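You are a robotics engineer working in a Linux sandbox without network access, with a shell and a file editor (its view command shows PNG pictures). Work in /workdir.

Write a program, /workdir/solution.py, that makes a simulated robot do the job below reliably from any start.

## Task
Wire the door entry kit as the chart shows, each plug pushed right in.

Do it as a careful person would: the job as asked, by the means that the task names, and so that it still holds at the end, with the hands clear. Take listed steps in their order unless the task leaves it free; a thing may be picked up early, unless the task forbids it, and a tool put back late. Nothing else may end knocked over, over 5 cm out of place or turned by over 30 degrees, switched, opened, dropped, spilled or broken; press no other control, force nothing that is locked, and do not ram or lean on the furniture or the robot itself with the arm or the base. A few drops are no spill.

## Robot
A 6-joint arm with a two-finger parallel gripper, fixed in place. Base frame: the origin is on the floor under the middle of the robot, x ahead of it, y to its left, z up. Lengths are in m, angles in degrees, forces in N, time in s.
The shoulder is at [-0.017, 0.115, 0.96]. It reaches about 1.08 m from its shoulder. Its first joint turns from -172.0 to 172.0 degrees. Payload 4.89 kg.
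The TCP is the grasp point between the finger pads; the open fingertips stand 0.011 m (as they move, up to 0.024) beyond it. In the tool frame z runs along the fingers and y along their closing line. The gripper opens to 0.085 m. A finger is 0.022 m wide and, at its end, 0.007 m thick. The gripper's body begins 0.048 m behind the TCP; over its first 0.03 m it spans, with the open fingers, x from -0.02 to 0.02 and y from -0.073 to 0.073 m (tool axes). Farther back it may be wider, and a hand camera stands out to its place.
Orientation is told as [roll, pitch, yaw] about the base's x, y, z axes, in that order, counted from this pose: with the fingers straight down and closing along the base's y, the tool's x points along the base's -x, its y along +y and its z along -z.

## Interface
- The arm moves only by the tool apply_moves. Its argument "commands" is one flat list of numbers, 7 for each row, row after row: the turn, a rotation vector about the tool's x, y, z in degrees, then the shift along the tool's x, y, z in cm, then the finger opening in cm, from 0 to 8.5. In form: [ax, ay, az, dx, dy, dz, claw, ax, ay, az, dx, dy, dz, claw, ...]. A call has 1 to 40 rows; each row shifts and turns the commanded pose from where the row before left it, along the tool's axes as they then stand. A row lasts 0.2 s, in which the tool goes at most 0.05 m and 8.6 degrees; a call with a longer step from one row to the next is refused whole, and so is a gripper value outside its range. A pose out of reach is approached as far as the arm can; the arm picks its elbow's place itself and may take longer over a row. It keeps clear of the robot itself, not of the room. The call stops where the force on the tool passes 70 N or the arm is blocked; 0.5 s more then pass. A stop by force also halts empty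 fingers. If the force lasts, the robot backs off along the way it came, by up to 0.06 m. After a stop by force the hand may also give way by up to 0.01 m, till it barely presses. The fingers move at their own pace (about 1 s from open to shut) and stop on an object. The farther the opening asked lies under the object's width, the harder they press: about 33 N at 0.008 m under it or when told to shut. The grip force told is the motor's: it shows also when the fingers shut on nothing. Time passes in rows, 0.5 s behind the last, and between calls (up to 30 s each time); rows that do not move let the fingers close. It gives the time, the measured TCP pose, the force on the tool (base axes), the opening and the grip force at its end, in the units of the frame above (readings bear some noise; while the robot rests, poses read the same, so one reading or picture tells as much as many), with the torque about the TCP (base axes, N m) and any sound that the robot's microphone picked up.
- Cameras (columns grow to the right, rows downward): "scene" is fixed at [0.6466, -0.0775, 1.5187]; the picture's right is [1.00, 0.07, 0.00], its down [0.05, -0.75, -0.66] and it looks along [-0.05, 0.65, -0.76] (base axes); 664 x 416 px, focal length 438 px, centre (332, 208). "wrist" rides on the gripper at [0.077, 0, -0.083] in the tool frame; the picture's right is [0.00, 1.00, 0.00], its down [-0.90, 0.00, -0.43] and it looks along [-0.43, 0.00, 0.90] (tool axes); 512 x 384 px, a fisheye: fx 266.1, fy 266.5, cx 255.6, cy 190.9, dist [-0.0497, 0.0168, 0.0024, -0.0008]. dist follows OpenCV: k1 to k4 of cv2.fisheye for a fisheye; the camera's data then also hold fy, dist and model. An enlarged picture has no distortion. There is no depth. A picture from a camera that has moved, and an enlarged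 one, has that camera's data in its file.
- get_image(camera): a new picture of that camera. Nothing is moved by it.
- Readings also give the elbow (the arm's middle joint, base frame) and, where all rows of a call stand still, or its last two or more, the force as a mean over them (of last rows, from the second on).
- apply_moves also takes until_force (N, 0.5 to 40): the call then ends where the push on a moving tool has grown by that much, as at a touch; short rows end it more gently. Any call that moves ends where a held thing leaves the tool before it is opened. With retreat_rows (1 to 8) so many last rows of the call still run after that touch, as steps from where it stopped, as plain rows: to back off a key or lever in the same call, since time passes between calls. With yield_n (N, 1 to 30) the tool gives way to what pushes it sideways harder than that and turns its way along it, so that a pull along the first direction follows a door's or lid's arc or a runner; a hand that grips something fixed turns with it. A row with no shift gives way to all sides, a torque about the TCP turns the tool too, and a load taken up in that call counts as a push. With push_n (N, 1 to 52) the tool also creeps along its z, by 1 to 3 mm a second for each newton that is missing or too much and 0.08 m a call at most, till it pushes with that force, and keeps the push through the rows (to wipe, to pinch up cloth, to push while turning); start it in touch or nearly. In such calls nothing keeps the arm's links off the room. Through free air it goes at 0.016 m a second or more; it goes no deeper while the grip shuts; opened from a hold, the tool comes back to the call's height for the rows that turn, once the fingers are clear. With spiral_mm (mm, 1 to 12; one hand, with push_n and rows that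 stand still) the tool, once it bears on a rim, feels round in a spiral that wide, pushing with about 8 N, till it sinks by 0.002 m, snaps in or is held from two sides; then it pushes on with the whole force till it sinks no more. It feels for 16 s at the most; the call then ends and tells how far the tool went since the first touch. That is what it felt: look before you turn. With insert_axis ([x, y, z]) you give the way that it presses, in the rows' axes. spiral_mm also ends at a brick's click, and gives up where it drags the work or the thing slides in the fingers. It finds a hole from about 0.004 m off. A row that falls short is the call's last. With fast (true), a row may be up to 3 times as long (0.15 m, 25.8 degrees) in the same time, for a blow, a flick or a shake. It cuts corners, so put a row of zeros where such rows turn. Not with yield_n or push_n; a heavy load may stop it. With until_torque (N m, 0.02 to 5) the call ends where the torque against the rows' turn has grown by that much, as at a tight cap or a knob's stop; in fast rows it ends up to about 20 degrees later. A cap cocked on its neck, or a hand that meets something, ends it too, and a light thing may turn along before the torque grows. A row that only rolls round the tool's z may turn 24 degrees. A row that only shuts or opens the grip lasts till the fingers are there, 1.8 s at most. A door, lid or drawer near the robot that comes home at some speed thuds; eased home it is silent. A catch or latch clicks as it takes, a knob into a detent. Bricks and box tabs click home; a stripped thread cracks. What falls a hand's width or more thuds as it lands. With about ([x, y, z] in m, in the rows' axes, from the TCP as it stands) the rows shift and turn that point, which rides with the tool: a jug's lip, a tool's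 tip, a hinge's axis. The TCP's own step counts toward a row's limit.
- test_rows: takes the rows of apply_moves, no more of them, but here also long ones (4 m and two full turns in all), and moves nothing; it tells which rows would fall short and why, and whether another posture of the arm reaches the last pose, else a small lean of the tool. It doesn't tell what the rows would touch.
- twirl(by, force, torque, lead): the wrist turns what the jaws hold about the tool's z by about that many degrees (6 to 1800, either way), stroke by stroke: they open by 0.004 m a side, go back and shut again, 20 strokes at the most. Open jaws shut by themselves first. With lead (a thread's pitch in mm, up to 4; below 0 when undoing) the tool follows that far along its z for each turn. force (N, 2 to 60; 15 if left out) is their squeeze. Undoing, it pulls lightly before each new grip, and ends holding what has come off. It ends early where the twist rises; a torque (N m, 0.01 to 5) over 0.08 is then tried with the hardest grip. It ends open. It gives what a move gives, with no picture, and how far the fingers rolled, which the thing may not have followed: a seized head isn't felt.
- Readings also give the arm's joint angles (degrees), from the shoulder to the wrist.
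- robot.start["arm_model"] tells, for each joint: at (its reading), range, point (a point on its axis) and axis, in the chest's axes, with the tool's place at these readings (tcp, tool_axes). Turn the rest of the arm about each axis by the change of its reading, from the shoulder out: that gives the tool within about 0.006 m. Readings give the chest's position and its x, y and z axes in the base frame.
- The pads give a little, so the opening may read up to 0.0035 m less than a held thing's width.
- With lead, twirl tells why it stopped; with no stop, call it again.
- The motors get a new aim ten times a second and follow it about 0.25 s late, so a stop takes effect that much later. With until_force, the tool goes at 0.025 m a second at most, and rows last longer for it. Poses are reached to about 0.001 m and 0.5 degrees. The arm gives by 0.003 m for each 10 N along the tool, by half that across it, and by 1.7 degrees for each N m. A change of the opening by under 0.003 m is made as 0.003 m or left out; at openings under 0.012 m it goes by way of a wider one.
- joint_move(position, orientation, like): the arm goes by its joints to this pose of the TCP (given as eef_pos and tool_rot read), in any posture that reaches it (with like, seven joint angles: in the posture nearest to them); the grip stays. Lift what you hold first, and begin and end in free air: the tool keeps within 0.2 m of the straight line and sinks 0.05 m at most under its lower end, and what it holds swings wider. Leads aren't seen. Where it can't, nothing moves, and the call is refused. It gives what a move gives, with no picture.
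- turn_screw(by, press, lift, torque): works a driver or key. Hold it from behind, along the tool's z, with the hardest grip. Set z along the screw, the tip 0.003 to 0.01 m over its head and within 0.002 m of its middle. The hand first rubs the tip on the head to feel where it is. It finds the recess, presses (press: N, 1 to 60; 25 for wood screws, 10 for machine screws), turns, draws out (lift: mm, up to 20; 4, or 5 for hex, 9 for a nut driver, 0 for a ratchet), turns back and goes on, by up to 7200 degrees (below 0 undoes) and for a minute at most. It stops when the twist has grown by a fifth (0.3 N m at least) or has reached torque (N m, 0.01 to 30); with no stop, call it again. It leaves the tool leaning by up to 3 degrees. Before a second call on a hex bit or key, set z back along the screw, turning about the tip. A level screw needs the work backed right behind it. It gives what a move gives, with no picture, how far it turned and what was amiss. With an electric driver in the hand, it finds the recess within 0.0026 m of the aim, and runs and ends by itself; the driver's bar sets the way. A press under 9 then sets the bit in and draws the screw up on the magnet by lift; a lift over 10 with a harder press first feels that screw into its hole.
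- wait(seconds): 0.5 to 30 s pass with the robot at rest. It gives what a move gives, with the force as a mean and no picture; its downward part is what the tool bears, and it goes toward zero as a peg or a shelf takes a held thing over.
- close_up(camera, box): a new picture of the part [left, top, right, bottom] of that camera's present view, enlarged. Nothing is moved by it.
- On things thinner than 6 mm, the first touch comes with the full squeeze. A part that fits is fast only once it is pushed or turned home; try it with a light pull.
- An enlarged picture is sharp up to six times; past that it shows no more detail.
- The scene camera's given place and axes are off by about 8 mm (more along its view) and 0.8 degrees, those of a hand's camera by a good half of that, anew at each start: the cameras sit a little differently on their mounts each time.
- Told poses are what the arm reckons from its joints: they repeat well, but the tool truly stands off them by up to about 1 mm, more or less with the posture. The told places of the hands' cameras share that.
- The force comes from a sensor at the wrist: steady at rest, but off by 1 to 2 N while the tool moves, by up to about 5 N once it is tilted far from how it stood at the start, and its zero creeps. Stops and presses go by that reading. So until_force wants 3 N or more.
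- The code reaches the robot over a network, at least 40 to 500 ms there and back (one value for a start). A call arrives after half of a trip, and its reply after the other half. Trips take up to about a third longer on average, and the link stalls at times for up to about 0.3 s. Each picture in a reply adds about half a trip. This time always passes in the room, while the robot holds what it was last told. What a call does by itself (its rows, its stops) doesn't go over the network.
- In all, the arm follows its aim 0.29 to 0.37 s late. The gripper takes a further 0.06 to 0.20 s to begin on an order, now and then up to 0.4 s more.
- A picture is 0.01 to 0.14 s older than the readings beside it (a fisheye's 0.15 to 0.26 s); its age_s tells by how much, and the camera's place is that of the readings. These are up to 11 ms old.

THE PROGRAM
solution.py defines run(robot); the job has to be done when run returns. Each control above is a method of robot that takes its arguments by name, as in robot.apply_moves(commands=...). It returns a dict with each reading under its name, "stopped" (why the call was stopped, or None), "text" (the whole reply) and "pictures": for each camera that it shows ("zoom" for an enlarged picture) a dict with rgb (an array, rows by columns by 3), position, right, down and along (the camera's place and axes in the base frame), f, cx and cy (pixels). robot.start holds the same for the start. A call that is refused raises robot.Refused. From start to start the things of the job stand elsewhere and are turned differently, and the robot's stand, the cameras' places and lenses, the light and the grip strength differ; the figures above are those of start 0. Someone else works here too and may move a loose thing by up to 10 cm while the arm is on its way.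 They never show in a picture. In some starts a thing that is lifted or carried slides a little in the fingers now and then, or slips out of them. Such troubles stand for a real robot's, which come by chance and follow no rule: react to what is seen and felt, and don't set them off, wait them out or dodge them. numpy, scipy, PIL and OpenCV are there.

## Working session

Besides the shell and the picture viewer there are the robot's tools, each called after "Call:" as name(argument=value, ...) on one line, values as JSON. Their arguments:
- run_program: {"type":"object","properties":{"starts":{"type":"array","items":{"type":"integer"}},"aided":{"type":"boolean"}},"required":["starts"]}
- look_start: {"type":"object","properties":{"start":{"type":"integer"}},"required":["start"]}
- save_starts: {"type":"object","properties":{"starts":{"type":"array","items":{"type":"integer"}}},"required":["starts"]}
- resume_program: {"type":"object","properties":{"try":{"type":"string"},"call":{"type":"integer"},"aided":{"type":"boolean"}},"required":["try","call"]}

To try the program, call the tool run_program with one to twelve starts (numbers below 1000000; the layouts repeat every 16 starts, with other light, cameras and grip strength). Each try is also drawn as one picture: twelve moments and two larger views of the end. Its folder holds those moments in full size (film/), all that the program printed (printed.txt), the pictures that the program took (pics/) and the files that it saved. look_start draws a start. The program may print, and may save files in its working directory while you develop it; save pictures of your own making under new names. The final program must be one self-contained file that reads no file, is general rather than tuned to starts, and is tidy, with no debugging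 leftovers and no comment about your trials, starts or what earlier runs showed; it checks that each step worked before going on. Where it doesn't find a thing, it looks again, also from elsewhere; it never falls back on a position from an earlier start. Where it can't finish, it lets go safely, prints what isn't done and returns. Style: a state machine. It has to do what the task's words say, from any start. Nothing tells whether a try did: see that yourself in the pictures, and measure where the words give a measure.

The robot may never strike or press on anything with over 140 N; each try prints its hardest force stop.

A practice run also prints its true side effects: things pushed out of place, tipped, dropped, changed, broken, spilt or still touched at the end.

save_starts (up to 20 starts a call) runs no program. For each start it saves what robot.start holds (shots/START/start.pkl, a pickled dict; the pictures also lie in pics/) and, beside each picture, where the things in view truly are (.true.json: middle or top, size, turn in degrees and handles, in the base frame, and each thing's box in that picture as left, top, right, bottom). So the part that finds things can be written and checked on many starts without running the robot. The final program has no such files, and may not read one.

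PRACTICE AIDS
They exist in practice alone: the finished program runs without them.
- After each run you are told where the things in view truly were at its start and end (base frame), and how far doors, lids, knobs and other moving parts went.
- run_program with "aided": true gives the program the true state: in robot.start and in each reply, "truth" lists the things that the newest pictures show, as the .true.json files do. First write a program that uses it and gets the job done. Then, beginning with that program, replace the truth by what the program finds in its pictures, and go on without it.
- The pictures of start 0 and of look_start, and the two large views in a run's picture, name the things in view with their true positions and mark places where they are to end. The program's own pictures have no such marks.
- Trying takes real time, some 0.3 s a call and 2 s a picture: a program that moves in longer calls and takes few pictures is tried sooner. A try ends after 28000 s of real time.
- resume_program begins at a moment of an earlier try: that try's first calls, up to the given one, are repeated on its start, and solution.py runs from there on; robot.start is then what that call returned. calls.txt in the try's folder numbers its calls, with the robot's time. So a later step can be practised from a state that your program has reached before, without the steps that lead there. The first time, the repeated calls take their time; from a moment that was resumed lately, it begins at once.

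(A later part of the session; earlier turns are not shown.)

```bash
cd /workdir && sed -n 250,600p runs/008_start0/log.txt | grep -v -E "^   (red|green|white)|^(choose|push|release|align|grasp) call"
```

```text
carry call 298 pic 110 t 368 real 344
  carry 0.0139 [-0.2 -0.6 -0.6]
  carry 0.0139 [ 0.1 -0.4 -0.4]
  carry 0.0139 [-0.1 -0.6  0.6]
  hold [-227.5 -32.9 33.8 | 90.3 0.2 0.0] [-228.1 -32.9 34.2 | 90.1 0.2 0.0] 0.62 [([-227.2, -32.2, 34.6], 89), ([42.9, -71.8, 7.6], 90)]
  socket [-0.5  0.   0.3]
  push -0.007 8.8 [ 0.1 -0.5 -0.3] None
  push -0.003 6.1 [ 4.3 -6.2  1.6] None
  push 0.001 3.4 [  4.9 -10.1   3.1] None
  push 0.004 0.2 [  4.8 -10.5   2.6] snap
  relaxed [2.4 3.1 0.2]
  SEATED blue READER [-226.3 -14.3 34.1 | 90.0 -0.0 0.1] 1.0 [([-225.8, -15.2, 34.6], 89), ([42.9, -71.8, 7.6], 90)]
survey call 311 pic 112 t 388 real 372
   blue [41.5 -73.0 8.4 | 46.3 -3.0 -5.2 s0.93] [-225.7 -16.3 35.1 | 89.5 0.4 -1.4 s0.67]
   yellow [278.6 -172.3 6.9 | 118.8 -2.4 -4.0 s0.93] [358.0 -129.1 5.4 | 119.3 -1.3 20.9 s0.75]
   orange [145.8 -207.7 7.5 | 44.4 -1.2 -3.7 s0.92] [-65.2 -118.0 7.2 | 95.5 0.7 -3.3 s0.60]
CHOOSE blue port 3 [41.5 -73.0 8.4 | 46.3 -3.0 -5.2 s0.93]
inspect call 322 pic 117 t 398 real 380
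  inspect [41.7 -71.9 7.7 | 46.8 -1.9 -4.2 s1.00]
  way 0.0 [-2.  0. -2. 23.  2.] lean 1.9
  between [41.3 -72.4 7.7 | 46.7 -1.9 -3.9] 1.0 [ 0.1 -0.4  0.5]
  grip 0.0139 32.4 [-0.  -0.3  0.4]
  hold0 [40.5 -71.7 7.7 | 47.1 -1.9 0.1] [40.1 -71.3 7.9 | 46.9 -2.2 0.1]
carry call 333 pic 122 t 410 real 394
  carry 0.0139 [-0.8 -0.1 -0.6]
  carry 0.0139 [ 0.   0.1 -0.4]
  carry 0.0139 [-0.3 -0.6  0.2]
  hold [-20.5 -32.5 33.9 | 90.3 0.0 0.1] [-21.1 -32.5 34.0 | 90.1 0.6 0.1] 0.48 [([-225.8, -15.2, 34.6], 89), ([-20.8, -30.8, 33.6], 88)]
  socket [-0.5  0.   0.4]
  push -0.007 10.4 [ 0.6 -9.1  2.1] None
  push -0.003 10.2 [  1.2 -19.1   4.5] None
  push 0.001 2.7 [  5.2 -12.8   4. ] None
  push 0.004 0.5 [  4.9 -13.9   3.8] snap
  relaxed [ 5.1 -1.   1. ]
  SEATED blue port 3 [-18.8 -14.6 34.2 | 89.9 -0.0 0.1] 0.6 [([-225.8, -15.2, 34.6], 89), ([-17.9, -15.3, 34.6], 89)]
survey call 346 pic 124 t 428 real 427
STOP None [-0.0023 -0.0024  0.0003] [-0.3 -0.6 -0.1] []
   blue [-225.4 -16.8 38.6 | 89.5 -8.3 -12.8 s0.71]
   yellow [278.6 -171.8 6.5 | 117.8 -1.4 -1.3 s0.89] [358.5 -128.4 4.6 | 116.0 2.3 -6.4 s0.86]
   orange [144.7 -208.1 7.9 | 38.5 -0.2 -5.4 s0.95] [-82.4 -101.8 10.0 | 106.8 8.3 -1.0 s0.67]
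order ('yellow', 'orange') {} {}
CHOOSE yellow port 2 [278.6 -171.8 6.5 | 117.8 -1.4 -1.3 s0.89]
inspect call 357 pic 129 t 439 real 436
  inspect [277.9 -171.7 7.2 | 118.7 0.6 -0.8 s1.00]
  way 0.0 [-2.   0.  -2.  23.   1.5] lean 0.0
  between [278.4 -172.5 7.2 | 118.2 0.6 -0.9] 1.0 [-0.1 -0.3  0.5]
  grip 0.0139 33.1 [-0.  -0.2  0.6]
  hold0 [277.7 -172.9 7.2 | 118.6 0.6 -0.1] [277.0 -173.3 6.9 | 118.7 0.4 -0.1]
carry call 368 pic 134 t 450 real 445
  carry 0.0139 [ 0.1  0.1 -0.8]
  carry 0.0139 [ 0.1 -0.5  0. ]
  carry 0.0139 [ 0.1 -0.4  0.3]
  hold [-54.2 -32.4 34.4 | 89.9 0.3 -0.2] [-55.0 -32.2 34.3 | 90.0 -0.6 -0.2] 0.63 [([-54.0, -31.5, 34.6], 90), ([202.6, -166.6, 7.6], 90)]
  socket [-0.5  0.   0.7]
  push -0.007 8.2 [-1.2 -3.4  0. ] None
  push -0.003 6.1 [-1.  -8.5  1.9] None
  push 0.001 3.2 [ -0.7 -13.4   1.9] None
  push 0.004 0.8 [ -0.6 -13.5   1.7] snap
  relaxed [-2.   1.6 -0.7]
  SEATED yellow port 2 [-54.3 -15.1 34.5 | 90.0 0.0 -0.2] 1.0 [([-53.3, -15.2, 35.6], 88), ([202.6, -166.6, 7.6], 90)]
survey call 381 pic 136 t 470 real 470
   blue [-225.7 -14.9 36.3 | 91.7 -4.1 -5.2 s0.76]
   yellow [200.9 -167.0 6.5 | 13.0 2.2 0.1 s0.92] [-53.3 -24.9 37.1 | 92.6 6.2 2.7 s0.72]
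   orange [145.0 -207.6 7.5 | 38.2 -1.0 0.6 s0.94] [-82.5 -101.4 9.2 | 106.3 9.2 3.6 s0.69]
CHOOSE yellow EXIT [200.9 -167.0 6.5 | 13.0 2.2 0.1 s0.92]
inspect call 392 pic 141 t 480 real 478
STOP None [-0.0011 -0.0018  0.0025] [-0.4 -0.3  0.5] []
  inspect [202.0 -166.6 7.4 | 13.7 0.3 -5.0 s0.94]
  way 15.2 [ 12.  -26.    2.   23.    5.6] lean 0.0
  between [201.2 -165.3 7.3 | 9.2 -0.0 -4.3] 1.0 [ 0.3 -0.6 -0.2]
  grip 0.0139 32.6 [ 0.2 -0.5 -0. ]
  hold0 [201.5 -166.2 7.3 | 13.9 -0.1 0.3] [201.0 -165.7 7.1 | 14.1 -1.4 0.3]
carry call 403 pic 146 t 494 real 490
  carry 0.0139 [-0.4 -0.6 -0.5]
  carry 0.0139 [ 0.4 -0.6 -0.1]
  carry 0.0139 [-0.3 -0.1 -0.2]
  hold [157.3 -31.2 35.4 | 90.3 -0.3 0.3] [156.8 -30.9 35.2 | 90.4 -0.6 0.3] 0.71 [([-53.3, -15.2, 35.6], 88), ([157.4, -30.9, 35.6], 90)]
  socket [-0.2  0.   0.8]
  push -0.007 7.9 [ 0.4 -2.2 -2.1] None
  push -0.003 5.2 [-1.3 -8.8 -1.7] None
  push 0.001 3.5 [  0.4 -15.7   0.1] None
  push 0.004 -0.4 [ -0.7 -13.1  -0.9] snap
  relaxed [ 0.3 -0.6 -3. ]
  SEATED yellow EXIT [157.5 -16.1 34.6 | 89.7 0.0 -1.4] 1.0 [([-53.3, -15.2, 34.6], 89), ([158.1, -16.0, 35.6], 88)]
survey call 416 pic 148 t 513 real 515
   blue [-225.5 -16.6 36.4 | 93.2 1.2 -7.8 s0.74]
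   yellow [-53.4 -21.1 36.4 | 89.5 -2.5 9.4 s0.78]
   orange [145.0 -207.5 7.7 | 38.2 0.1 -0.7 s0.94] [-82.0 -100.9 8.9 | 106.5 8.4 -5.1 s0.67]
order ('orange',) {} {}
CHOOSE orange STRIKE [145.0 -207.5 7.7 | 38.2 0.1 -0.7 s0.94]
inspect call 427 pic 153 t 524 real 524
  inspect [145.3 -206.3 5.3 | 38.6 0.2 -0.9 s0.99]
  way 2.0 [-2.   0.  -2.  23.   3.5] lean 0.0
  between [145.7 -206.7 5.3 | 38.5 0.3 -1.0] 1.0 [-0.1 -0.4  0.5]
  grip 0.0139 32.8 [-0.1 -0.3  0.5]
  hold0 [146.1 -207.2 5.3 | 38.8 0.3 0.3] [145.7 -206.8 5.0 | 39.0 -0.3 0.3]
carry call 438 pic 158 t 536 real 533
  carry 0.0139 [-0.6 -0.1 -0.3]
  carry 0.0139 [-0.8 -0.4 -0.1]
  carry 0.0139 [-0.1 -0.6  0.2]
  hold [229.7 -31.3 35.0 | 90.1 -0.3 0.1] [228.9 -31.2 34.8 | 90.2 -0.7 0.1] 0.63 [([-93.6, -113.5, 9.6], 81), ([230.3, -31.6, 36.6], 93)]
  push -0.007 9.0 [ 0.3 -8.9  1.5] None
  push -0.003 8.7 [ -0.3 -19.5   3.8] None
  push 0.001 8.3 [ -1.1 -32.8   5.6] None
  push 0.004 5.7 [ -2.1 -33.2   4.2] None
  push 0.007 3.3 [ -2.3 -33.9   1.5] None
  push 0.009 1.7 [ -2.3 -33.4   1.7] None
  relaxed [-0.2 -1.2 -0.2]
  SEATED orange STRIKE [229.3 -13.8 33.8 | 90.5 -0.0 -0.0] 0.13 [([-93.6, -113.5, 10.6], 81), ([218.9, -34.4, 7.6], 90)]
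survey call 453 pic 160 t 557 real 565
STOP None [ 0.0027 -0.0014  0.0015] [-0.5 -0.5  0.3] []
   blue [-225.5 -16.6 37.5 | 91.8 -3.3 -8.3 s0.74]
   yellow [-52.8 -21.8 35.9 | 90.9 7.7 -0.5 s0.73]
   orange [218.2 -34.2 7.0 | 50.4 -0.3 -2.2 s0.80] [-94.6 -114.1 9.1 | 164.5 2.9 -2.2 s0.74]
CHOOSE orange port 5 [218.2 -34.2 7.0 | 50.4 -0.3 -2.2 s0.80]
inspect call 464 pic 165 t 567 real 573
  inspect [217.7 -34.8 7.2 | 50.1 -0.8 -3.1 s0.99]
  way inf [-66.    0.   -7.   19.    1.5] lean 0.8
survey call 470 pic 168 t 575 real 579
   blue [-226.0 -15.6 36.1 | 92.4 0.0 -4.2 s0.75]
   yellow [-52.6 -23.1 35.8 | 91.7 9.6 -2.2 s0.68]
   orange [218.4 -35.0 7.5 | 49.7 1.1 -5.9 s0.86] [-94.7 -114.2 9.4 | 165.1 1.9 -5.5 s0.70]
CHOOSE orange port 5 [218.4 -35.0 7.5 | 49.7 1.1 -5.9 s0.86]
inspect call 480 pic 173 t 588 real 588
  inspect [217.8 -35.0 6.6 | 50.2 0.3 -3.4 s0.99]
  way inf [-66.    0.   -7.   19.    0.9] lean 0.0
survey call 486 pic 176 t 596 real 593
   blue [-226.0 -16.7 35.0 | 93.8 2.6 -9.4 s0.72]
   yellow [-52.2 -21.9 35.8 | 88.2 -0.3 -9.5 s0.69]
   orange [217.9 -34.5 6.8 | 51.4 2.9 2.2 s0.82] [-94.6 -114.1 9.4 | 165.0 3.5 -4.0 s0.70]
CHOOSE orange port 5 [217.9 -34.5 6.8 | 51.4 2.9 2.2 s0.82]
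inspect call 496 pic 181 t 607 real 601
  inspect [218.0 -34.7 7.2 | 50.3 -0.8 -3.8 s0.98]
  way inf [-66.    0.   -7.   19.    1.5] lean 0.8
survey call 502 pic 184 t 616 real 608
   blue [-225.8 -15.7 36.6 | 95.4 3.9 -6.1 s0.74]
   yellow [-53.5 -21.5 36.9 | 90.3 -3.8 14.0 s0.76]
   orange [218.8 -33.9 5.8 | 51.1 1.8 -3.8 s0.85] [-94.7 -114.4 10.1 | 162.9 7.3 -0.6 s0.70]
CHOOSE orange port 5 [218.8 -33.9 5.8 | 51.1 1.8 -3.8 s0.85]
inspect call 512 pic 189 t 626 real 616
  inspect [217.8 -34.8 7.3 | 50.5 0.0 -3.6 s0.99]
  way inf [-66.    0.   -7.   19.    1.6] lean 0.0
survey call 518 pic 192 t 634 real 622
STOP None [ 0.0034 -0.0004 -0.    ] [-0.2 -0.6  0. ] []
   blue [-225.3 -15.3 38.7 | 92.0 -3.9 -0.9 s0.76]
   yellow [-54.1 -19.1 35.3 | 88.2 -1.8 8.1 s0.74]
   orange [218.3 -34.3 5.4 | 49.8 -0.9 -2.6 s0.83] [-95.0 -114.3 9.2 | 163.8 5.8 -0.6 s0.67]
CHOOSE orange port 5 [218.3 -34.3 5.4 | 49.8 -0.9 -2.6 s0.83]
inspect call 528 pic 197 t 644 real 629
  inspect [217.9 -34.7 6.8 | 50.1 -0.8 -4.1 s0.99]
  way inf [-66.    0.   -7.   19.    1.1] lean 0.8
survey call 534 pic 200 t 651 real 635
   blue [-225.5 -14.8 37.0 | 92.6 -1.7 -4.1 s0.76]
   yellow [-53.8 -21.5 35.7 | 93.9 7.5 14.3 s0.78]
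   orange [218.6 -35.0 6.8 | 49.5 -2.5 -5.4 s0.88] [-94.7 -114.4 9.5 | 165.9 0.0 -1.0 s0.68]
finish call 544 pic 205 t 661 real 643
```

```bash
cd /workdir && cat src/40_kit.py src/50_label.py src/60_plug.py src/65_cord.py src/70_plan.py src/75_grasp.py; cat dev/dbg.py dev/data.py dev/u.py
```

```text
# ---------------------------------------------------------------- finding the kit

def paint_masks(rgb):
    """Soft masks of the blue controller, the green button and the red sounder."""
    image = cv2.GaussianBlur(rgb.astype(np.float32), (0, 0), 0.8) + 4
    dimmest = image.min(axis=2)
    white = np.median(image[dimmest >= np.percentile(dimmest, 98)], axis=0)
    red, green, blue = np.moveaxis(image / white, 2, 0)
    masks = [(blue > 1.4 * red) & (blue > 1.15 * green),
             (green > 1.35 * red) & (green > 1.2 * blue),
             (red > 1.6 * green) & (green < 1.25 * blue) & (red > 1.5 * blue)]
    closed = [cv2.morphologyEx(mask.astype(np.float32), cv2.MORPH_CLOSE, np.ones((5, 5))) for mask in masks]
    return [cv2.GaussianBlur(mask, (0, 0), 1.5) for mask in closed]


def blob_middles(mask):
    solid = cv2.morphologyEx((mask > 0.5).astype(np.uint8), cv2.MORPH_OPEN, np.ones((5, 5)))
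    _, _, stats, middles = cv2.connectedComponentsWithStats(solid)
    return middles[1 + np.argsort(-stats[1:, cv2.CC_STAT_AREA])[:8]]


def paint_pattern():
    """For each paint, points on the kit with weights: plus on the paint, minus beside it."""
    pattern = []
    for (x, y), (half_x, half_y), power in (((0.0, 0.033), (0.113, 0.033), 20),
                                            ((SOCKET_X["EXIT"], 0.055), (0.022, 0.022), 2),
                                            ((SOCKET_X["SOUNDER"], 0.047), (0.035, 0.047), 20)):
        offsets = box_corners(np.arange(-half_x - 0.01, half_x + 0.012, 0.004),
                              np.arange(-half_y + 0.002, half_y + 0.012, 0.004), [0.0])
        on = np.abs(offsets[:, 0] / half_x) ** power + np.abs(offsets[:, 1] / half_y) ** power < 1
        pattern.append((offsets + [x, y, UNIT_TOP], np.where(on, 1 / on.sum(), -0.6 / (~on).sum())))
    for paint, x, half_x in ((0, 0.0, 0.113), (2, SOCKET_X["SOUNDER"], 0.035)):
        face = box_corners(np.arange(x - half_x + 0.002, x + half_x, 0.004), [0.0], np.arange(0.0, UNIT_TOP, 0.004))
        on = face[:, 2] > BOARD_TOP
        points, weights = pattern[paint]
        pattern[paint] = (np.vstack([points, face]),
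                          np.concatenate([0.6 * weights, np.where(on, 0.4 / on.sum(), -0.25 / (~on).sum())]))
    return pattern


def socket(name):
    return np.array([SOCKET_X[name], 0.0, SOCKET_Z])


def kit_pose(values):
    return Pose(values[:3], turn("z", np.degrees(values[3])))


def find_kit(views):
    """The kit's rough frame from its painted tops, or None."""
    pattern = paint_pattern()
    masks = [paint_masks(view.rgb) for view in views]

    def scores(values, chosen, stride=1):
        pose = kit_pose(values)
        return np.array([[views[i].sample(mask, pose.outer(points[::stride])) @ weights[::stride] * stride
                          for mask, (points, weights) in zip(masks[i], pattern)] for i in chosen])

    everyone = range(len(views))
    guesses = []
    for view, (blue, green, red) in zip(views, masks):
        for mask, mark in ((blue, np.array([0.0, 0.028])), (green, np.array([SOCKET_X["EXIT"], 0.055]))):
            apart = np.array([SOCKET_X["SOUNDER"], 0.042]) - mark
            for pair in itertools.product(blob_middles(mask), blob_middles(red)):
                first, second = (ray / max(-ray[2], 1e-3) for ray in (view.ray(*middle) for middle in pair))
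                depth = np.linalg.norm(apart) / (np.linalg.norm(second - first) + 1e-9)
                if 0.1 < depth < 1.4:
                    yaw = heading(second - first) - heading(apart)
                    origin = view.camera.p + depth * first - turn("z", yaw) @ [*mark, UNIT_TOP]
                    guesses.append(np.array([*origin, np.radians(yaw)]))
    guesses.sort(key=lambda guess: -scores(guess, everyone, 3).sum())
    fits = [minimize(lambda values: -scores(values, everyone).sum(), guess, method="Nelder-Mead",
                     options={"initial_simplex": np.vstack([guess, guess + np.diag([0.015, 0.015, 0.02, 0.04])]),
                              "xatol": 5e-4, "fatol": 2e-3}) for guess in guesses[:4]]
    if not fits:
        return None
    best = min(fits, key=lambda fit: fit.fun).x
    log("kit", best.round(3), scores(best, everyone).round(2).tolist())  #D
    return kit_pose(best) if scores(best, everyone).max(axis=0).min() > 0.4 else None


def socket_map(view, centre, reach):
    """How much each spot of the front face near centre looks like a dark hole in a bright ring."""
    cell, rim = 0.00025, 21
    across, upward = (np.arange(-count, count + 1) * cell for count in np.round(np.array(reach) / cell) + rim)
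    face = lattice(across, [0.0], upward)[:, 0] + centre
    radius = np.hypot(*np.mgrid[-rim:rim + 1, -rim:rim + 1]) * cell
    grey = cv2.GaussianBlur(view.sample(view.rgb.mean(axis=2, dtype=np.float32), face), (0, 0), 1.5)
    matches = []
    for wall in (0.03, 0.2, 0.5, 1.2):
        template = np.select([radius < 0.003, radius < 0.004], [0.0, 1.0], wall).astype(np.float32)
        matches.append(cv2.matchTemplate(grey, cv2.GaussianBlur(template, (0, 0), 3.0), cv2.TM_CCOEFF_NORMED))
    return np.max(matches, axis=0), face[rim:-rim, rim:-rim]


def spot_sockets(view, names, reach):
    """Pixel places of the open sockets in a view; all must be off their guess by about the same."""
    free = (~view.hand_mask()).astype(np.uint8)
    around = box_corners([-0.006, 0.006], [0.0], [-0.006, 0.006])
    maps = {}
    for name in names:
        centre = socket(name)
        sight = centre - view.camera.p
        if sight[1] / (sight @ sight) > 1.6 and view.sample(free, centre + around, smooth=False).all():
            maps[name] = socket_map(view, centre, reach)
    if not maps:
        return {}
    together = sum(ndimage.maximum_filter(match.clip(0) ** 2, 7) for match, _ in maps.values())
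    peak = np.unravel_index(together.argmax(), together.shape)
    near = np.hypot(*(np.indices(together.shape) - np.reshape(peak, (2, 1, 1)))) < 11
    found = {}
    for name, (match, face) in maps.items():
        best = (match * near).max()
        if best > 0.72:
            weight = (match * near - best + 0.08).clip(0)
            found[name] = view.project(np.tensordot(weight, face, 2) / weight.sum())
    return found


def calibrate(shots, frame):
    """Fits the kit's frame and the hand camera's mount to sightings of the sockets.

    shots holds (picture, hand pose in the base frame, opening). Gives None if the fit is poor.
    """
    looseness = np.array([0.005] * 3 + [0.008] * 3)

    def misfit(values):
        errors = [View(shot[0], kit_pose(values), values[4:]).project([socket(name) for name in found])
                  - list(found.values()) for shot, found in zip(shots, sightings) if found]
        return np.concatenate([np.vstack(errors).ravel(), 0.3 * values[4:] / looseness])

    for slide in (0.0, 0.025, -0.025):
        values = np.concatenate([frame.outer([slide, 0, 0]), [np.radians(heading(frame.R[:, 0]))], np.zeros(6)])
        for reach in ((0.018, 0.032), (0.012, 0.018), (0.003, 0.003)):
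            kit = kit_pose(values)
            sightings = [spot_sockets(View(picture, kit, values[4:], kit.inverse() @ hand, opening), SOCKET_X, reach)
                         for picture, hand, opening in shots]
            count = sum(map(len, sightings))
            if count < 2.5 * len(shots):
                break
            fit = least_squares(misfit, values, loss="soft_l1", f_scale=0.4, x_scale=0.001)
            values = fit.x
        else:
            errors = np.hypot(*fit.fun[:2 * count].reshape(-1, 2).T)
            log("calib", [len(s) for s in sightings], np.percentile(errors, [50, 90]).round(2), values[:4].round(4), (values[4:] * 1000).round(1))  #D
            if np.mean(errors < 1.2) > 0.85 and len(set().union(*sightings)) >= 10:
                return kit_pose(values), values[4:]
    return None


# ---------------------------------------------------------------- telling the leads by colour

WHITE = COLOURS.index("white")
NOTHING, UNSEEN = len(COLOURS), len(COLOURS) + 1

# Shares of red, green and blue after white balance.
WOOD_SHARES = np.array([0.402, 0.333, 0.265])
LEAD_SHARES = {"red": (0.605, 0.19, 0.205), "blue": (0.19, 0.30, 0.51), "green": (0.23, 0.48, 0.29),
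               "yellow": (0.487, 0.395, 0.118), "orange": (0.565, 0.295, 0.14)}
# Boxes of the kit that share a lead's colour.
LOOKALIKES = [("blue", [-0.115, 0.115], [-0.002, 0.3], [0.01, 0.054]),
              ("red", [0.262, 0.338], [-0.002, 0.1], [0.01, 0.054]),
              ("white", [-0.338, 0.262], [-0.002, 0.3], [0.01, 0.054])]


def white_point(views):
    """The colour that the camera gives to the exit button's white case."""
    case = box_corners(SOCKET_X["EXIT"] + np.arange(-0.028, 0.029, 0.003), np.arange(0.004, 0.028, 0.003), [UNIT_TOP])
    seen = []
    for view in views:
        free = view.sample((~view.hand_mask()).astype(np.uint8), case, smooth=False) > 0
        if np.linalg.norm(view.camera.p - case[0]) < 0.3:
            seen.append(view.sample(view.rgb, case)[free])
    return np.median(np.vstack(seen), axis=0)


def disc(radius):
    size = 2 * int(round(radius)) + 1
    return cv2.getStructuringElement(cv2.MORPH_ELLIPSE, (size, size))


def label_leads(view, white):
    """For each pixel the index of the lead that shows there, NOTHING or UNSEEN."""
    zoom = np.sqrt(view.picture["f"] / 266)
    image = cv2.GaussianBlur((view.rgb / white).astype(np.float32), (0, 0), 0.6 * zoom) + 0.004
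    light = image.sum(axis=2)
    shares = image / light[..., None]
    hand = view.hand_mask()

    spokes = np.array([LEAD_SHARES[colour] for colour in COLOURS[:WHITE]]) - WOOD_SHARES
    lengths = np.linalg.norm(spokes, axis=1)
    along = (shares - WOOD_SHARES) @ (spokes.T / lengths)
    nearest = along.argmax(axis=2)
    strength = along.max(axis=2) / lengths[nearest]
    needed = np.array([0.45, 0.55, 0.5, 0.6, 0.6])[nearest]
    labels = np.where((strength > needed) & (light > 0.3), nearest, NOTHING).astype(np.uint8)

    warmth = shares[..., 0] - shares[..., 2]
    wood = ((labels == NOTHING) & (warmth > 0.08) & (light > 0.3) & ~hand).astype(np.uint8)
    window = (int(45 * zoom),) * 2
    typical = np.median(image[..., 2][wood > 0]) if wood.any() else 0.4
    ground = (cv2.blur(image[..., 2] * wood, window) + 0.02 * typical) / (cv2.blur(wood.astype(np.float32), window) + 0.02)
    cold = np.isin(labels, [COLOURS.index("blue"), COLOURS.index("green")]).astype(np.uint8)
    fringe = cv2.dilate(cold, disc(2 * zoom)) > 0
    pale = (labels == NOTHING) & (warmth < 0.058) & (image[..., 2] > ground * np.where(fringe, 1.45, 0.85))
    pale = cv2.morphologyEx(pale.astype(np.uint8), cv2.MORPH_OPEN, np.ones((int(2 * zoom),) * 2, np.uint8))
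    bright = (pale & (image[..., 2] > 1.35 * ground)).astype(np.uint8)
    labels[(pale & cv2.dilate(bright, disc(8 * zoom ** 2))) > 0] = WHITE

    table = np.zeros_like(wood)
    _, parts, stats, _ = cv2.connectedComponentsWithStats(cv2.erode(wood, disc(3)))
    large = np.isin(parts, 1 + np.flatnonzero(stats[1:, cv2.CC_STAT_AREA] > 600)).astype(np.uint8)
    if large.any():
        cv2.fillConvexPoly(table, cv2.convexHull(cv2.findNonZero(large)), 1)
    if view.picture.get("model") == "fisheye":
        labels[(cv2.dilate(table, disc(2)) == 0) & (labels == WHITE)] = UNSEEN
    for colour, (left, right), depth, height in LOOKALIKES:
        cuts = np.linspace(left, right, int((right - left) / 0.04) + 2)
        slices = [box_corners(pair, depth, height) for pair in zip(cuts, cuts[1:])]
        labels[view.cover(slices) & (labels == COLOURS.index(colour))] = UNSEEN
    labels[hand | (light < 0.06)] = UNSEEN
    return labels


# ---------------------------------------------------------------- finding plugs

def boot_radius(x):
    return np.interp(x, [-PLUG_END, -BODY_HALF[0]], [0.003, 0.0045])


def inside_plug(points, margin=0.0):
    """Which points (plug frame) lie in its body, pin, boot or first bit of cord."""
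    x, radius = points[..., 0], np.hypot(points[..., 1], points[..., 2])
    thickness = np.select([x > 0, x > -PLUG_END], [PIN_RADIUS, boot_radius(x)], CORD_RADIUS)
    round_parts = (x < PLUG_END + margin) & (x > -PLUG_END - 0.012) & (radius < thickness + margin)
    return round_parts | (np.abs(points) < BODY_HALF + margin).all(axis=-1)


def plug_outline(eye):
    """Points of a plug's outline as seen from eye, and their outward normals (plug frame)."""
    corners = box_corners([-1, 1], [-1, 1], [-1, 1]) * (BODY_HALF - BODY_ROUNDING)
    screen = np.linalg.svd(eye[None])[2]
    seen = (corners - eye) @ screen.T
    hull = cv2.convexHull((1000 * seen[:, 1:] / seen[:, :1]).astype(np.float32), returnPoints=False).ravel()
    points, normals = [], []
    for start, end in zip(corners[hull], corners[np.roll(hull, 1)]):
        normal = np.cross(end - start, eye - start)
        normal *= np.sign(normal @ start) / np.linalg.norm(normal)
        for share in np.linspace(0.05, 0.95, int(np.linalg.norm(end - start) / 0.0015)):
            points.append(start + share * (end - start) + BODY_ROUNDING * normal)
            normals.append(normal)
    sideways = np.array([0, -eye[2], eye[1]]) / np.hypot(eye[1], eye[2])
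    for x, side in itertools.product(np.arange(-0.0245, -0.016, 0.001), (1, -1)):
        points.append([x, 0, 0] + side * boot_radius(x) * sideways)
        normals.append(side * sideways)
    points, normals = np.array(points), np.array(normals)
    sights = (points - eye) / np.linalg.norm(eye)
    lines = (points + 0.0012 * normals)[:, None] + sights[:, None] * np.arange(-0.03, 0.03, 0.001)[:, None]
    clear = ~inside_plug(lines, 0.0003).any(axis=1)
    return points[clear], normals[clear]


def outline_offsets(view, index, pose, reach):
    """How far outside a plug's modelled outline its colour ends: (points, normals, offsets, trust)."""
    points, normals = plug_outline(pose.inner(view.camera.p))
    steps = np.linspace(-reach, reach, 41)
    labels = view.sample(view.labels, pose.outer(points[:, None] + normals[:, None] * steps[:, None]),
                         smooth=False, outside=UNSEEN)
    own = labels == index
    edge = np.cumsum(own - 0.5 - 0.45 * (steps > reach / 2) * np.maximum.accumulate(~own & (steps > 0), axis=1), axis=1).argmax(axis=1)
    rows = np.arange(len(edge))
    beyond = labels[rows, np.minimum(edge + 3, 40)]
    trust = (own[rows, edge] & (edge < 39)) * np.select([beyond == NOTHING, beyond == UNSEEN], [1.0, 0.0], 0.25)
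    return points, normals, steps[edge] + reach / 40, trust


def fit_plug(views, index, pose, slack, reaches=(0.005, 0.004, 0.003, 0.002, 0.002)):
    """Fits a plug's pose to its outline in the views. Gives the pose and the share that matches.

    slack is how far the pose may be off: shifts (m) and turns (degrees) along its own axes.
    """
    start = pose
    stiffness = np.diag(0.0007 / np.array([*slack[:3], *np.radians(slack[3:]), 0.0003])) ** 2
    for reach in reaches:
        found = [outline_offsets(view, index, pose, reach) for view in views]
< truncated lines 286-359 >
... Pose(centres[best], axes[best[2]]), [0.005, 0.005, 0.004, 12, 10, 15])
            score = 0.6 * plug_scores(near, index, pose.p, pose.R) + 0.4 * match
            on_kit = pose.p[1] > -0.008 and abs(pose.p[0]) < 0.34 and pose.p[2] < UNIT_TOP + 0.004
            if score > 0.42 and not on_kit and pose.p[1] < 0.03:
                found.append((score, pose))
    plugs = []
    for score, pose in sorted(found, key=lambda item: -item[0]):
        if all(np.linalg.norm(pose.p - other.p) > 0.012 and not inside_plug(other.inner(pose.p), 0.003) for other in plugs):
            pose.score = score  #D
            plugs.append(pose)
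    return plugs[:2]


# ---------------------------------------------------------------- following cords

def trace_cord(views, colour, plugs):
    """The cord's way over the table between its plugs, and the colours of the leads that hide it."""
    index = COLOURS.index(colour)
    ends = np.array([plug.outer([-PLUG_END, 0, 0]) for plug in plugs])
    cell = 0.00125
    low = np.array([ends[:, 0].min() - 0.16, -0.42])
    floor = lattice(np.arange(low[0], ends[:, 0].max() + 0.16, cell), np.arange(low[1], 0.06, cell), [0.004])[:, :, 0]
    labels = np.full(floor.shape[:2], UNSEEN)
    for view in sorted(views, key=lambda view: abs(view.camera.p[0] - ends[:, 0].mean()))[:2]:
        labels = np.where(labels == UNSEEN, view.sample(view.labels, floor, smooth=False, outside=UNSEEN), labels)
    cost = np.select([labels == index, labels == NOTHING, labels == UNSEEN], [1.0, 25.0, 5.0], 8.0).ravel()
    number = np.arange(cost.size).reshape(labels.shape)
    pairs = [(number[1:], number[:-1], 1), (number[:, 1:], number[:, :-1], 1),
             (number[1:, 1:], number[:-1, :-1], 1.41), (number[1:, :-1], number[:-1, 1:], 1.41)]
    heads, tails = (np.concatenate([pair[k].ravel() for pair in pairs]) for k in (0, 1))
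    weights = np.concatenate([length * (cost[a] + cost[b]).ravel() for a, b, length in pairs])
    first, last = number[tuple(np.clip((ends[:, :2] - low) / cell, 0, np.array(labels.shape) - 1).astype(int).T)]
    previous = dijkstra(coo_matrix((weights, (heads, tails)), (cost.size,) * 2), False, first, True)[1]
    way = [last]
    while way[-1] != first:
        way.append(previous[way[-1]])
    crossed = np.bincount(labels.ravel()[way], minlength=len(COLOURS))
    above = {other for k, other in enumerate(COLOURS) if k != index and crossed[k] >= 2}
    return ndimage.gaussian_filter1d(floor.reshape(-1, 3)[way[::-1], :2], 5, axis=0, mode="nearest"), above


# ---------------------------------------------------------------- choosing the order

def seat(name):
    """The pose of a plug that is right in."""
    return Pose(socket(name) - [0, BODY_HALF[0], 0], turn("z", 90))


def span(colour):
    return sorted(SOCKET_X[name] for name in CHART[colour])


def wired_loop(colour):
    """How a lead will hang, seen from above, once both plugs are in."""
    left, right = span(colour)
    radius = (right - left) / 2
    straight = BODY_HALF[0] + PLUG_END + (CORD_LENGTH - np.pi * radius) / 2
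    angles = np.linspace(0, np.pi, 60)
    arc = np.column_stack([left + radius - radius * np.cos(angles), -straight - radius * np.sin(angles)])
    return np.vstack([np.linspace([left, 0], arc[0], 12), arc, np.linspace(arc[-1], [right, 0], 12)])


def hindrance(first, later, loose, above):
    """How much wiring one lead first gets in the way of a later one."""
    loop = wired_loop(first)
    cost = 3.0 * (later in above.get(first, ()))
    gap = max(span(first)[0] - span(later)[1], span(later)[0] - span(first)[1])
    for plug in loose[later]:
        depth = cv2.pointPolygonTest((loop * 1000).astype(np.float32), tuple(plug.p[:2] * 1000), True) / 1000
        if depth > -0.005:
            cost += np.interp(gap, [-0.1, 0.0, 0.07], [1.0, 3.0, 12.0])
        if abs(depth) < 0.025:
            cost += np.interp(plug.p[1], [-0.11, -0.06], [1.0, 5.0])
    return cost


def best_order(loose, above):
    """The order of the loose leads in which they get least in each other's way."""
    costs = {pair: hindrance(*pair, loose, above) for pair in itertools.permutations(loose, 2)}
    order = min(itertools.permutations(loose), key=lambda order: sum(map(costs.get, itertools.combinations(order, 2))))
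    log("order", order, {p: round(float(costs[p]), 1) for p in itertools.combinations(order, 2) if costs[p]}, {k: v for k, v in above.items() if v})  #D
    return order


# ---------------------------------------------------------------- planning a grasp

class Surroundings:
    """Height maps of what lies around a plug, in a level frame under its middle (x toward its pin)."""

    CELL = 0.00125

    def __init__(self, views, colour, plug, taken):
        self.plug = plug
        self.frame = Pose([plug.p[0], plug.p[1], 0.0], turn("z", heading(plug.R[:, 0])))
        heights = np.arange(0.002, 0.062, 0.0015)
        local = lattice(np.arange(-0.09, 0.075, self.CELL), np.arange(-0.07, 0.0701, self.CELL), heights)
        points = self.frame.outer(local)
        labels = np.array([view.sample(self.swollen(view), points, smooth=False, outside=UNSEEN) for view in views])
        colours = labels.min(axis=0)
        agree = (labels == colours).sum(axis=0)
        unseen = (labels == UNSEEN).sum(axis=0)
        solid = (colours < NOTHING) & (agree >= 2) & (agree + unseen == len(views))
        own = colours == COLOURS.index(colour)
        itself = own & (np.abs(local[..., 1]) < 0.012) & (np.abs(local[..., 0]) < PLUG_END)
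        itself |= (colours == WHITE) & inside_plug(plug.inner(points), 0.004)
        solid &= ~itself
        self.x, self.y = local[:, :, 0, 0], local[:, :, 0, 1]
        self.top = (solid * heights).max(axis=2)
        self.foreign_top = ((solid & ~own) * heights).max(axis=2)
        self.unknown = (unseen[:, :, heights < 0.02] >= len(views) - 1).mean(axis=2) > 0.5
        ground = points[:, :, 0]
        self.fixed_top = np.where((np.abs(ground[..., 0]) < 0.36) & (ground[..., 1] > -0.007), BOARD_TOP, 0.0)
        self.fixed_top[(np.abs(ground[..., 0]) < 0.338) & (ground[..., 1] > -0.001)] = UNIT_TOP
        for name in taken:
            self.fixed_top[(np.abs(ground[..., 0] - SOCKET_X[name]) < 0.008) & (ground[..., 1] > -0.032)] = UNIT_TOP
            self.fixed_top[(np.abs(ground[..., 0] - SOCKET_X[name]) < 0.004) & (ground[..., 1] > -0.052)] = UNIT_TOP

    @staticmethod
    def swollen(view):
        """The view's labels with the leads a little wider, so that the views agree on thin cords."""
        return np.where(view.labels == NOTHING, cv2.erode(view.labels, disc(view.picture["f"] / 300)), view.labels)

    def swept(self, start, end, inner, outer):
        """The cells that the fingers' strip inner < |y| < outer covers on a way along x or y."""
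        (x0, y0), (x1, y1) = np.minimum(start, end), np.maximum(start, end)
        along = (self.x > x0 - FINGER_HALF_WIDTH - 0.001) & (self.x < x1 + FINGER_HALF_WIDTH + 0.0005)
        return along & (self.y > y0 - outer) & (self.y < y1 + outer) & ~((self.y > y1 - inner) & (self.y < y0 + inner))

    def way_cost(self, landing, grip, opening, floor, lean):
        """The trouble of landing there, moving over the plug's axis, and sliding along it to the grip."""
        inner, outer = opening / 2 - 0.001, opening / 2 + FINGER_THICKNESS + 0.001
        on_axis, end = (landing[0], 0.0), (grip, 0.0)
        plug_top = self.plug.p[2] + BODY_HALF[2]
        level = plug_top + 0.002 if landing[1] else floor
        overhang = (landing[0] - np.tan(np.radians(lean)) * 0.03, landing[1])
        across = self.swept(landing, on_axis, -1, outer)
        lanes = self.swept(on_axis, end, inner, outer)
        if (self.fixed_top[across] > level).any() or (self.fixed_top[self.swept(on_axis, end, -1, outer)] > floor).any():
            return np.inf
        tall = self.top > floor + 0.002
        high = self.foreign_top > plug_top + 0.007
        cost = 1.0 * (self.top > level + 0.002)[self.swept(landing, landing, inner, outer)].sum()
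        cost += 1.0 * (self.foreign_top > max(level, self.plug.p[2]) + 0.002)[self.swept(landing, landing, -1, inner)].sum()
        cost += 0.7 * high[self.swept(landing, overhang, -1, outer + 0.003)].sum()
        cost += 0.1 * self.unknown[self.swept(landing, landing, -1, outer)].sum()
        if landing[1]:
            cost += 3 + 1.0 * (tall & ~high)[self.swept(on_axis, on_axis, inner, outer)].sum()
        cost += 0.04 * (tall & ~high)[lanes].sum()
        cost += 0.25 * (tall & ~high)[self.swept(end, end, BODY_HALF[1] + 0.001, inner)].sum()
        return cost + 80 * (abs(landing[0] - grip) + abs(landing[1]))

    def best_way(self, lean):
        """(cost, landing, grip, opening, floor) of the least troubled way to the plug.

        grip is the place along the plug, floor the height of the fingertips' lowest corner.
        """
        bottom = self.plug.p[2] - BODY_HALF[2]
        styles = [(cost_a + cost_b + cost_c, grip, opening, bottom + lift)
                  for grip, cost_a in ((-0.002, 0.0), (0.002, 0.6), (-0.007, 1.0))
                  for opening, cost_b in ((0.023, 0.0), (0.019, 0.8))
                  for lift, cost_c in ((0.0013, 0.0), (0.0052, 2.0))]
        ways = [(cost + self.way_cost((grip, 0.0), grip, *rest, lean), (grip, 0.0), grip, *rest)
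                for cost, grip, *rest in styles]
        if min(ways)[0] > 3:
            landings = [(x, 0.0) for x in np.arange(-0.066, 0.056, 0.004)]
            landings += [(x, y) for x in (-0.04, -0.025, -0.012, -0.002, 0.012)
                         for y in (-0.042, -0.034, -0.026, -0.018, -0.01, 0.01, 0.018, 0.026, 0.034, 0.042)]
            ways += [(1 + cost + self.way_cost(landing, *rest, lean), landing, *rest)
                     for landing in landings for cost, *rest in styles]
        return min(ways)


def pinch_pose(frame, place, floor, lean):
    """The hand's pose with the middle of its fingertips over place and their lowest corner at floor."""
    axes = hand_axes(0.0, lean)
    tips = np.array([*place, floor + FINGER_HALF_WIDTH * abs(np.sin(np.radians(lean)))])
    return frame @ Pose(tips - axes[:, 2] * FINGER_TIP, axes)


def squared_up(hold):
    """A plug's pose in the tool frame once the pads have centred it and laid its sides flat."""
    ahead = hold.R[:, 0] * [1, 0, 1]
    ahead /= np.linalg.norm(ahead)
    return Pose(hold.p * [1, 0, 1], np.transpose([ahead, [0, 1, 0], np.cross(ahead, [0, 1, 0])]))



import pickle, time
np.set_printoptions(suppress=True, linewidth=200)
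_LOG = []
def log(*a):
    if __name__ == "sol": return print(*a)
    if not _LOG: _LOG.append(open("log.txt", "w", buffering=1))
    print(*a, file=_LOG[0])
def dump(name, obj):
    if __name__ != "sol": pickle.dump(obj, open(name + ".pkl", "wb"))
def show(p):
    return "[%.1f %.1f %.1f | %.1f %.1f %.1f%s]" % (*(p.p * 1000), *Rotation.from_matrix(p.R).as_euler("ZYX", degrees=True), " s%.2f" % p.score if hasattr(p, "score") else "")
class Spy:
    def __init__(s, robot):
        s.r = robot; s.start = robot.start; s.Refused = robot.Refused; s.calls = 0; s.pics = 0; s.t0 = time.time(); s.clock = 0; s.truth = None
    def __getattr__(s, name):
        def call(**kw):
            r = getattr(s.r, name)(**kw); s.calls += 1; s.pics += bool(r.get("pictures")); s.clock = r.get("clock", s.clock)
            if r.get("pictures"): s.truth = r.get("truth")
            if r.get("heard") and "snap" not in str(r["heard"]): log("HEARD", r["heard"])
            return r
        return call
    def stamp(s): return "call %d pic %d t %.0f real %.0f" % (s.calls, s.pics, s.clock, time.time() - s.t0)
def note(job, view):
    pickle.dump((job.robot.pics, job.arm.frame.p, job.arm.frame.R, job.mount, view.hand.p, view.hand.R, view.opening, job.white), open("views.pkl", "ab"))
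def true(job):
    return [((job.arm.frame.inner(x["centre"]) * 1000).round(1).tolist(), x["tilt"]) for x in job.robot.truth or [] if x["name"] == job.colour + " plug"]
from sol import *
from dev.u import mont,glob
def get(d):
    sh,fr=pickle.load(open(d+'/cal.pkl','rb'))
    sv,fr,mount=pickle.load(open(d+'/survey.pkl','rb'));fr=Pose(*fr)
    mk=lambda L:[View(a,fr,mount,fr.inverse()@Pose(*b),c) for a,b,c in L]
    looks=[(n,p,y,[View(a,fr,mount,Pose(*b),c) for a,b,c in L]) for n,p,y,L in pickle.load(open(d+'/looks.pkl','rb'))]
    return mk(sh),mk(sv),looks
COL=np.array([(255,0,0),(0,80,255),(0,200,0),(255,255,0),(255,128,0),(255,255,255),(40,40,40),(90,0,90)],np.uint8)
def getl(d):
    cal,sv,looks=get(d);W=white_point(cal)
    for v in cal+sv+[v for l in looks for v in l[3]]: v.labels=label_leads(v,W)
    return cal,sv,looks
from dev.u import load
def views(d,ids):
    f=open(d+'/views.pkl','rb');M={}
    try:
        while True: r=pickle.load(f);M[r[0]]=r
    except EOFError: pass
    out=[]
    for i in ids:
        _,fp,fR,m,hp,hR,o,W=M[i]
        v=View(load(glob.glob(d+'/pics/%03d_*.png'%i)[0]),Pose(fp,fR),m,Pose(hp,hR),o);v.white=W;v.labels=label_leads(v,W);out.append(v)
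    return out
import json,glob,numpy as np,cv2
from PIL import Image
def load(f):
    d=json.load(open(f[:-4]+'.json'))
    d={k:(np.array(v) if isinstance(v,list) else v) for k,v in d.items()}
    d['rgb']=np.array(Image.open(f).convert('RGB'))
    return d
def ray(p,u,v):
    d=p['right']*(u-p['cx'])/p['f']+p['down']*(v-p['cy'])/p['f']+p['along']
    return d/np.linalg.norm(d)
def onz(p,u,v,z):
    d=ray(p,u,v); return p['position']+d*(z-p['position'][2])/d[2]
def mont(ims,n=3,out='/tmp/m.png',s=1):
    ims=[Image.open(i).convert('RGB') if isinstance(i,str) else Image.fromarray(i) for i in ims]
    ims=[i.resize((int(i.width*s),int(i.height*s)),Image.LANCZOS) if s!=1 else i for i in ims]
    w=max(i.width for i in ims);h=max(i.height for i in ims)
    im=Image.new('RGB',(w*min(n,len(ims)),h*((len(ims)+n-1)//n)))
    for k,i in enumerate(ims): im.paste(i,((k%n)*w,(k//n)*h))
    im.save(out)
from scipy.spatial.transform import Rotation as Rot
def corrected(p,c):
    M=np.array([p['right'],p['down'],p['along']]).T
    q=dict(p); q['position']=p['position']+M@c[:3]
    M=M@Rot.from_rotvec(c[3:6]).as_matrix()
    q['right'],q['down'],q['along']=M.T
    if len(c)>6:
        q['f']=p['f']*(1+c[6])
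        if 'fy' in p: q['fy']=p['fy']*(1+c[6])
    return q
def proj(p,X):
    d=(np.asarray(X)-p['position'])@np.array([p['right'],p['down'],p['along']]).T
    if 'dist' in p:
        r=np.hypot(d[...,0],d[...,1])+1e-12; th=np.arctan2(r,d[...,2]); k=p['dist']
        s=th*(1+k[0]*th**2+k[1]*th**4+k[2]*th**6+k[3]*th**8)/r
        return np.stack([p['cx']+p['f']*s*d[...,0],p['cy']+p['fy']*s*d[...,1]],-1)
    return np.stack([p['cx']+p['f']*d[...,0]/d[...,2],p['cy']+p['f']*d[...,1]/d[...,2]],-1)
def warp(p,o,a,b,na,nb):
    A,B=np.meshgrid(np.arange(-na,na+1),np.arange(-nb,nb+1))
    uv=proj(p,o+A[...,None]*a+B[...,None]*b).astype(np.float32)
    return cv2.remap(p['rgb'],uv[...,0],uv[...,1],cv2.INTER_CUBIC)
```

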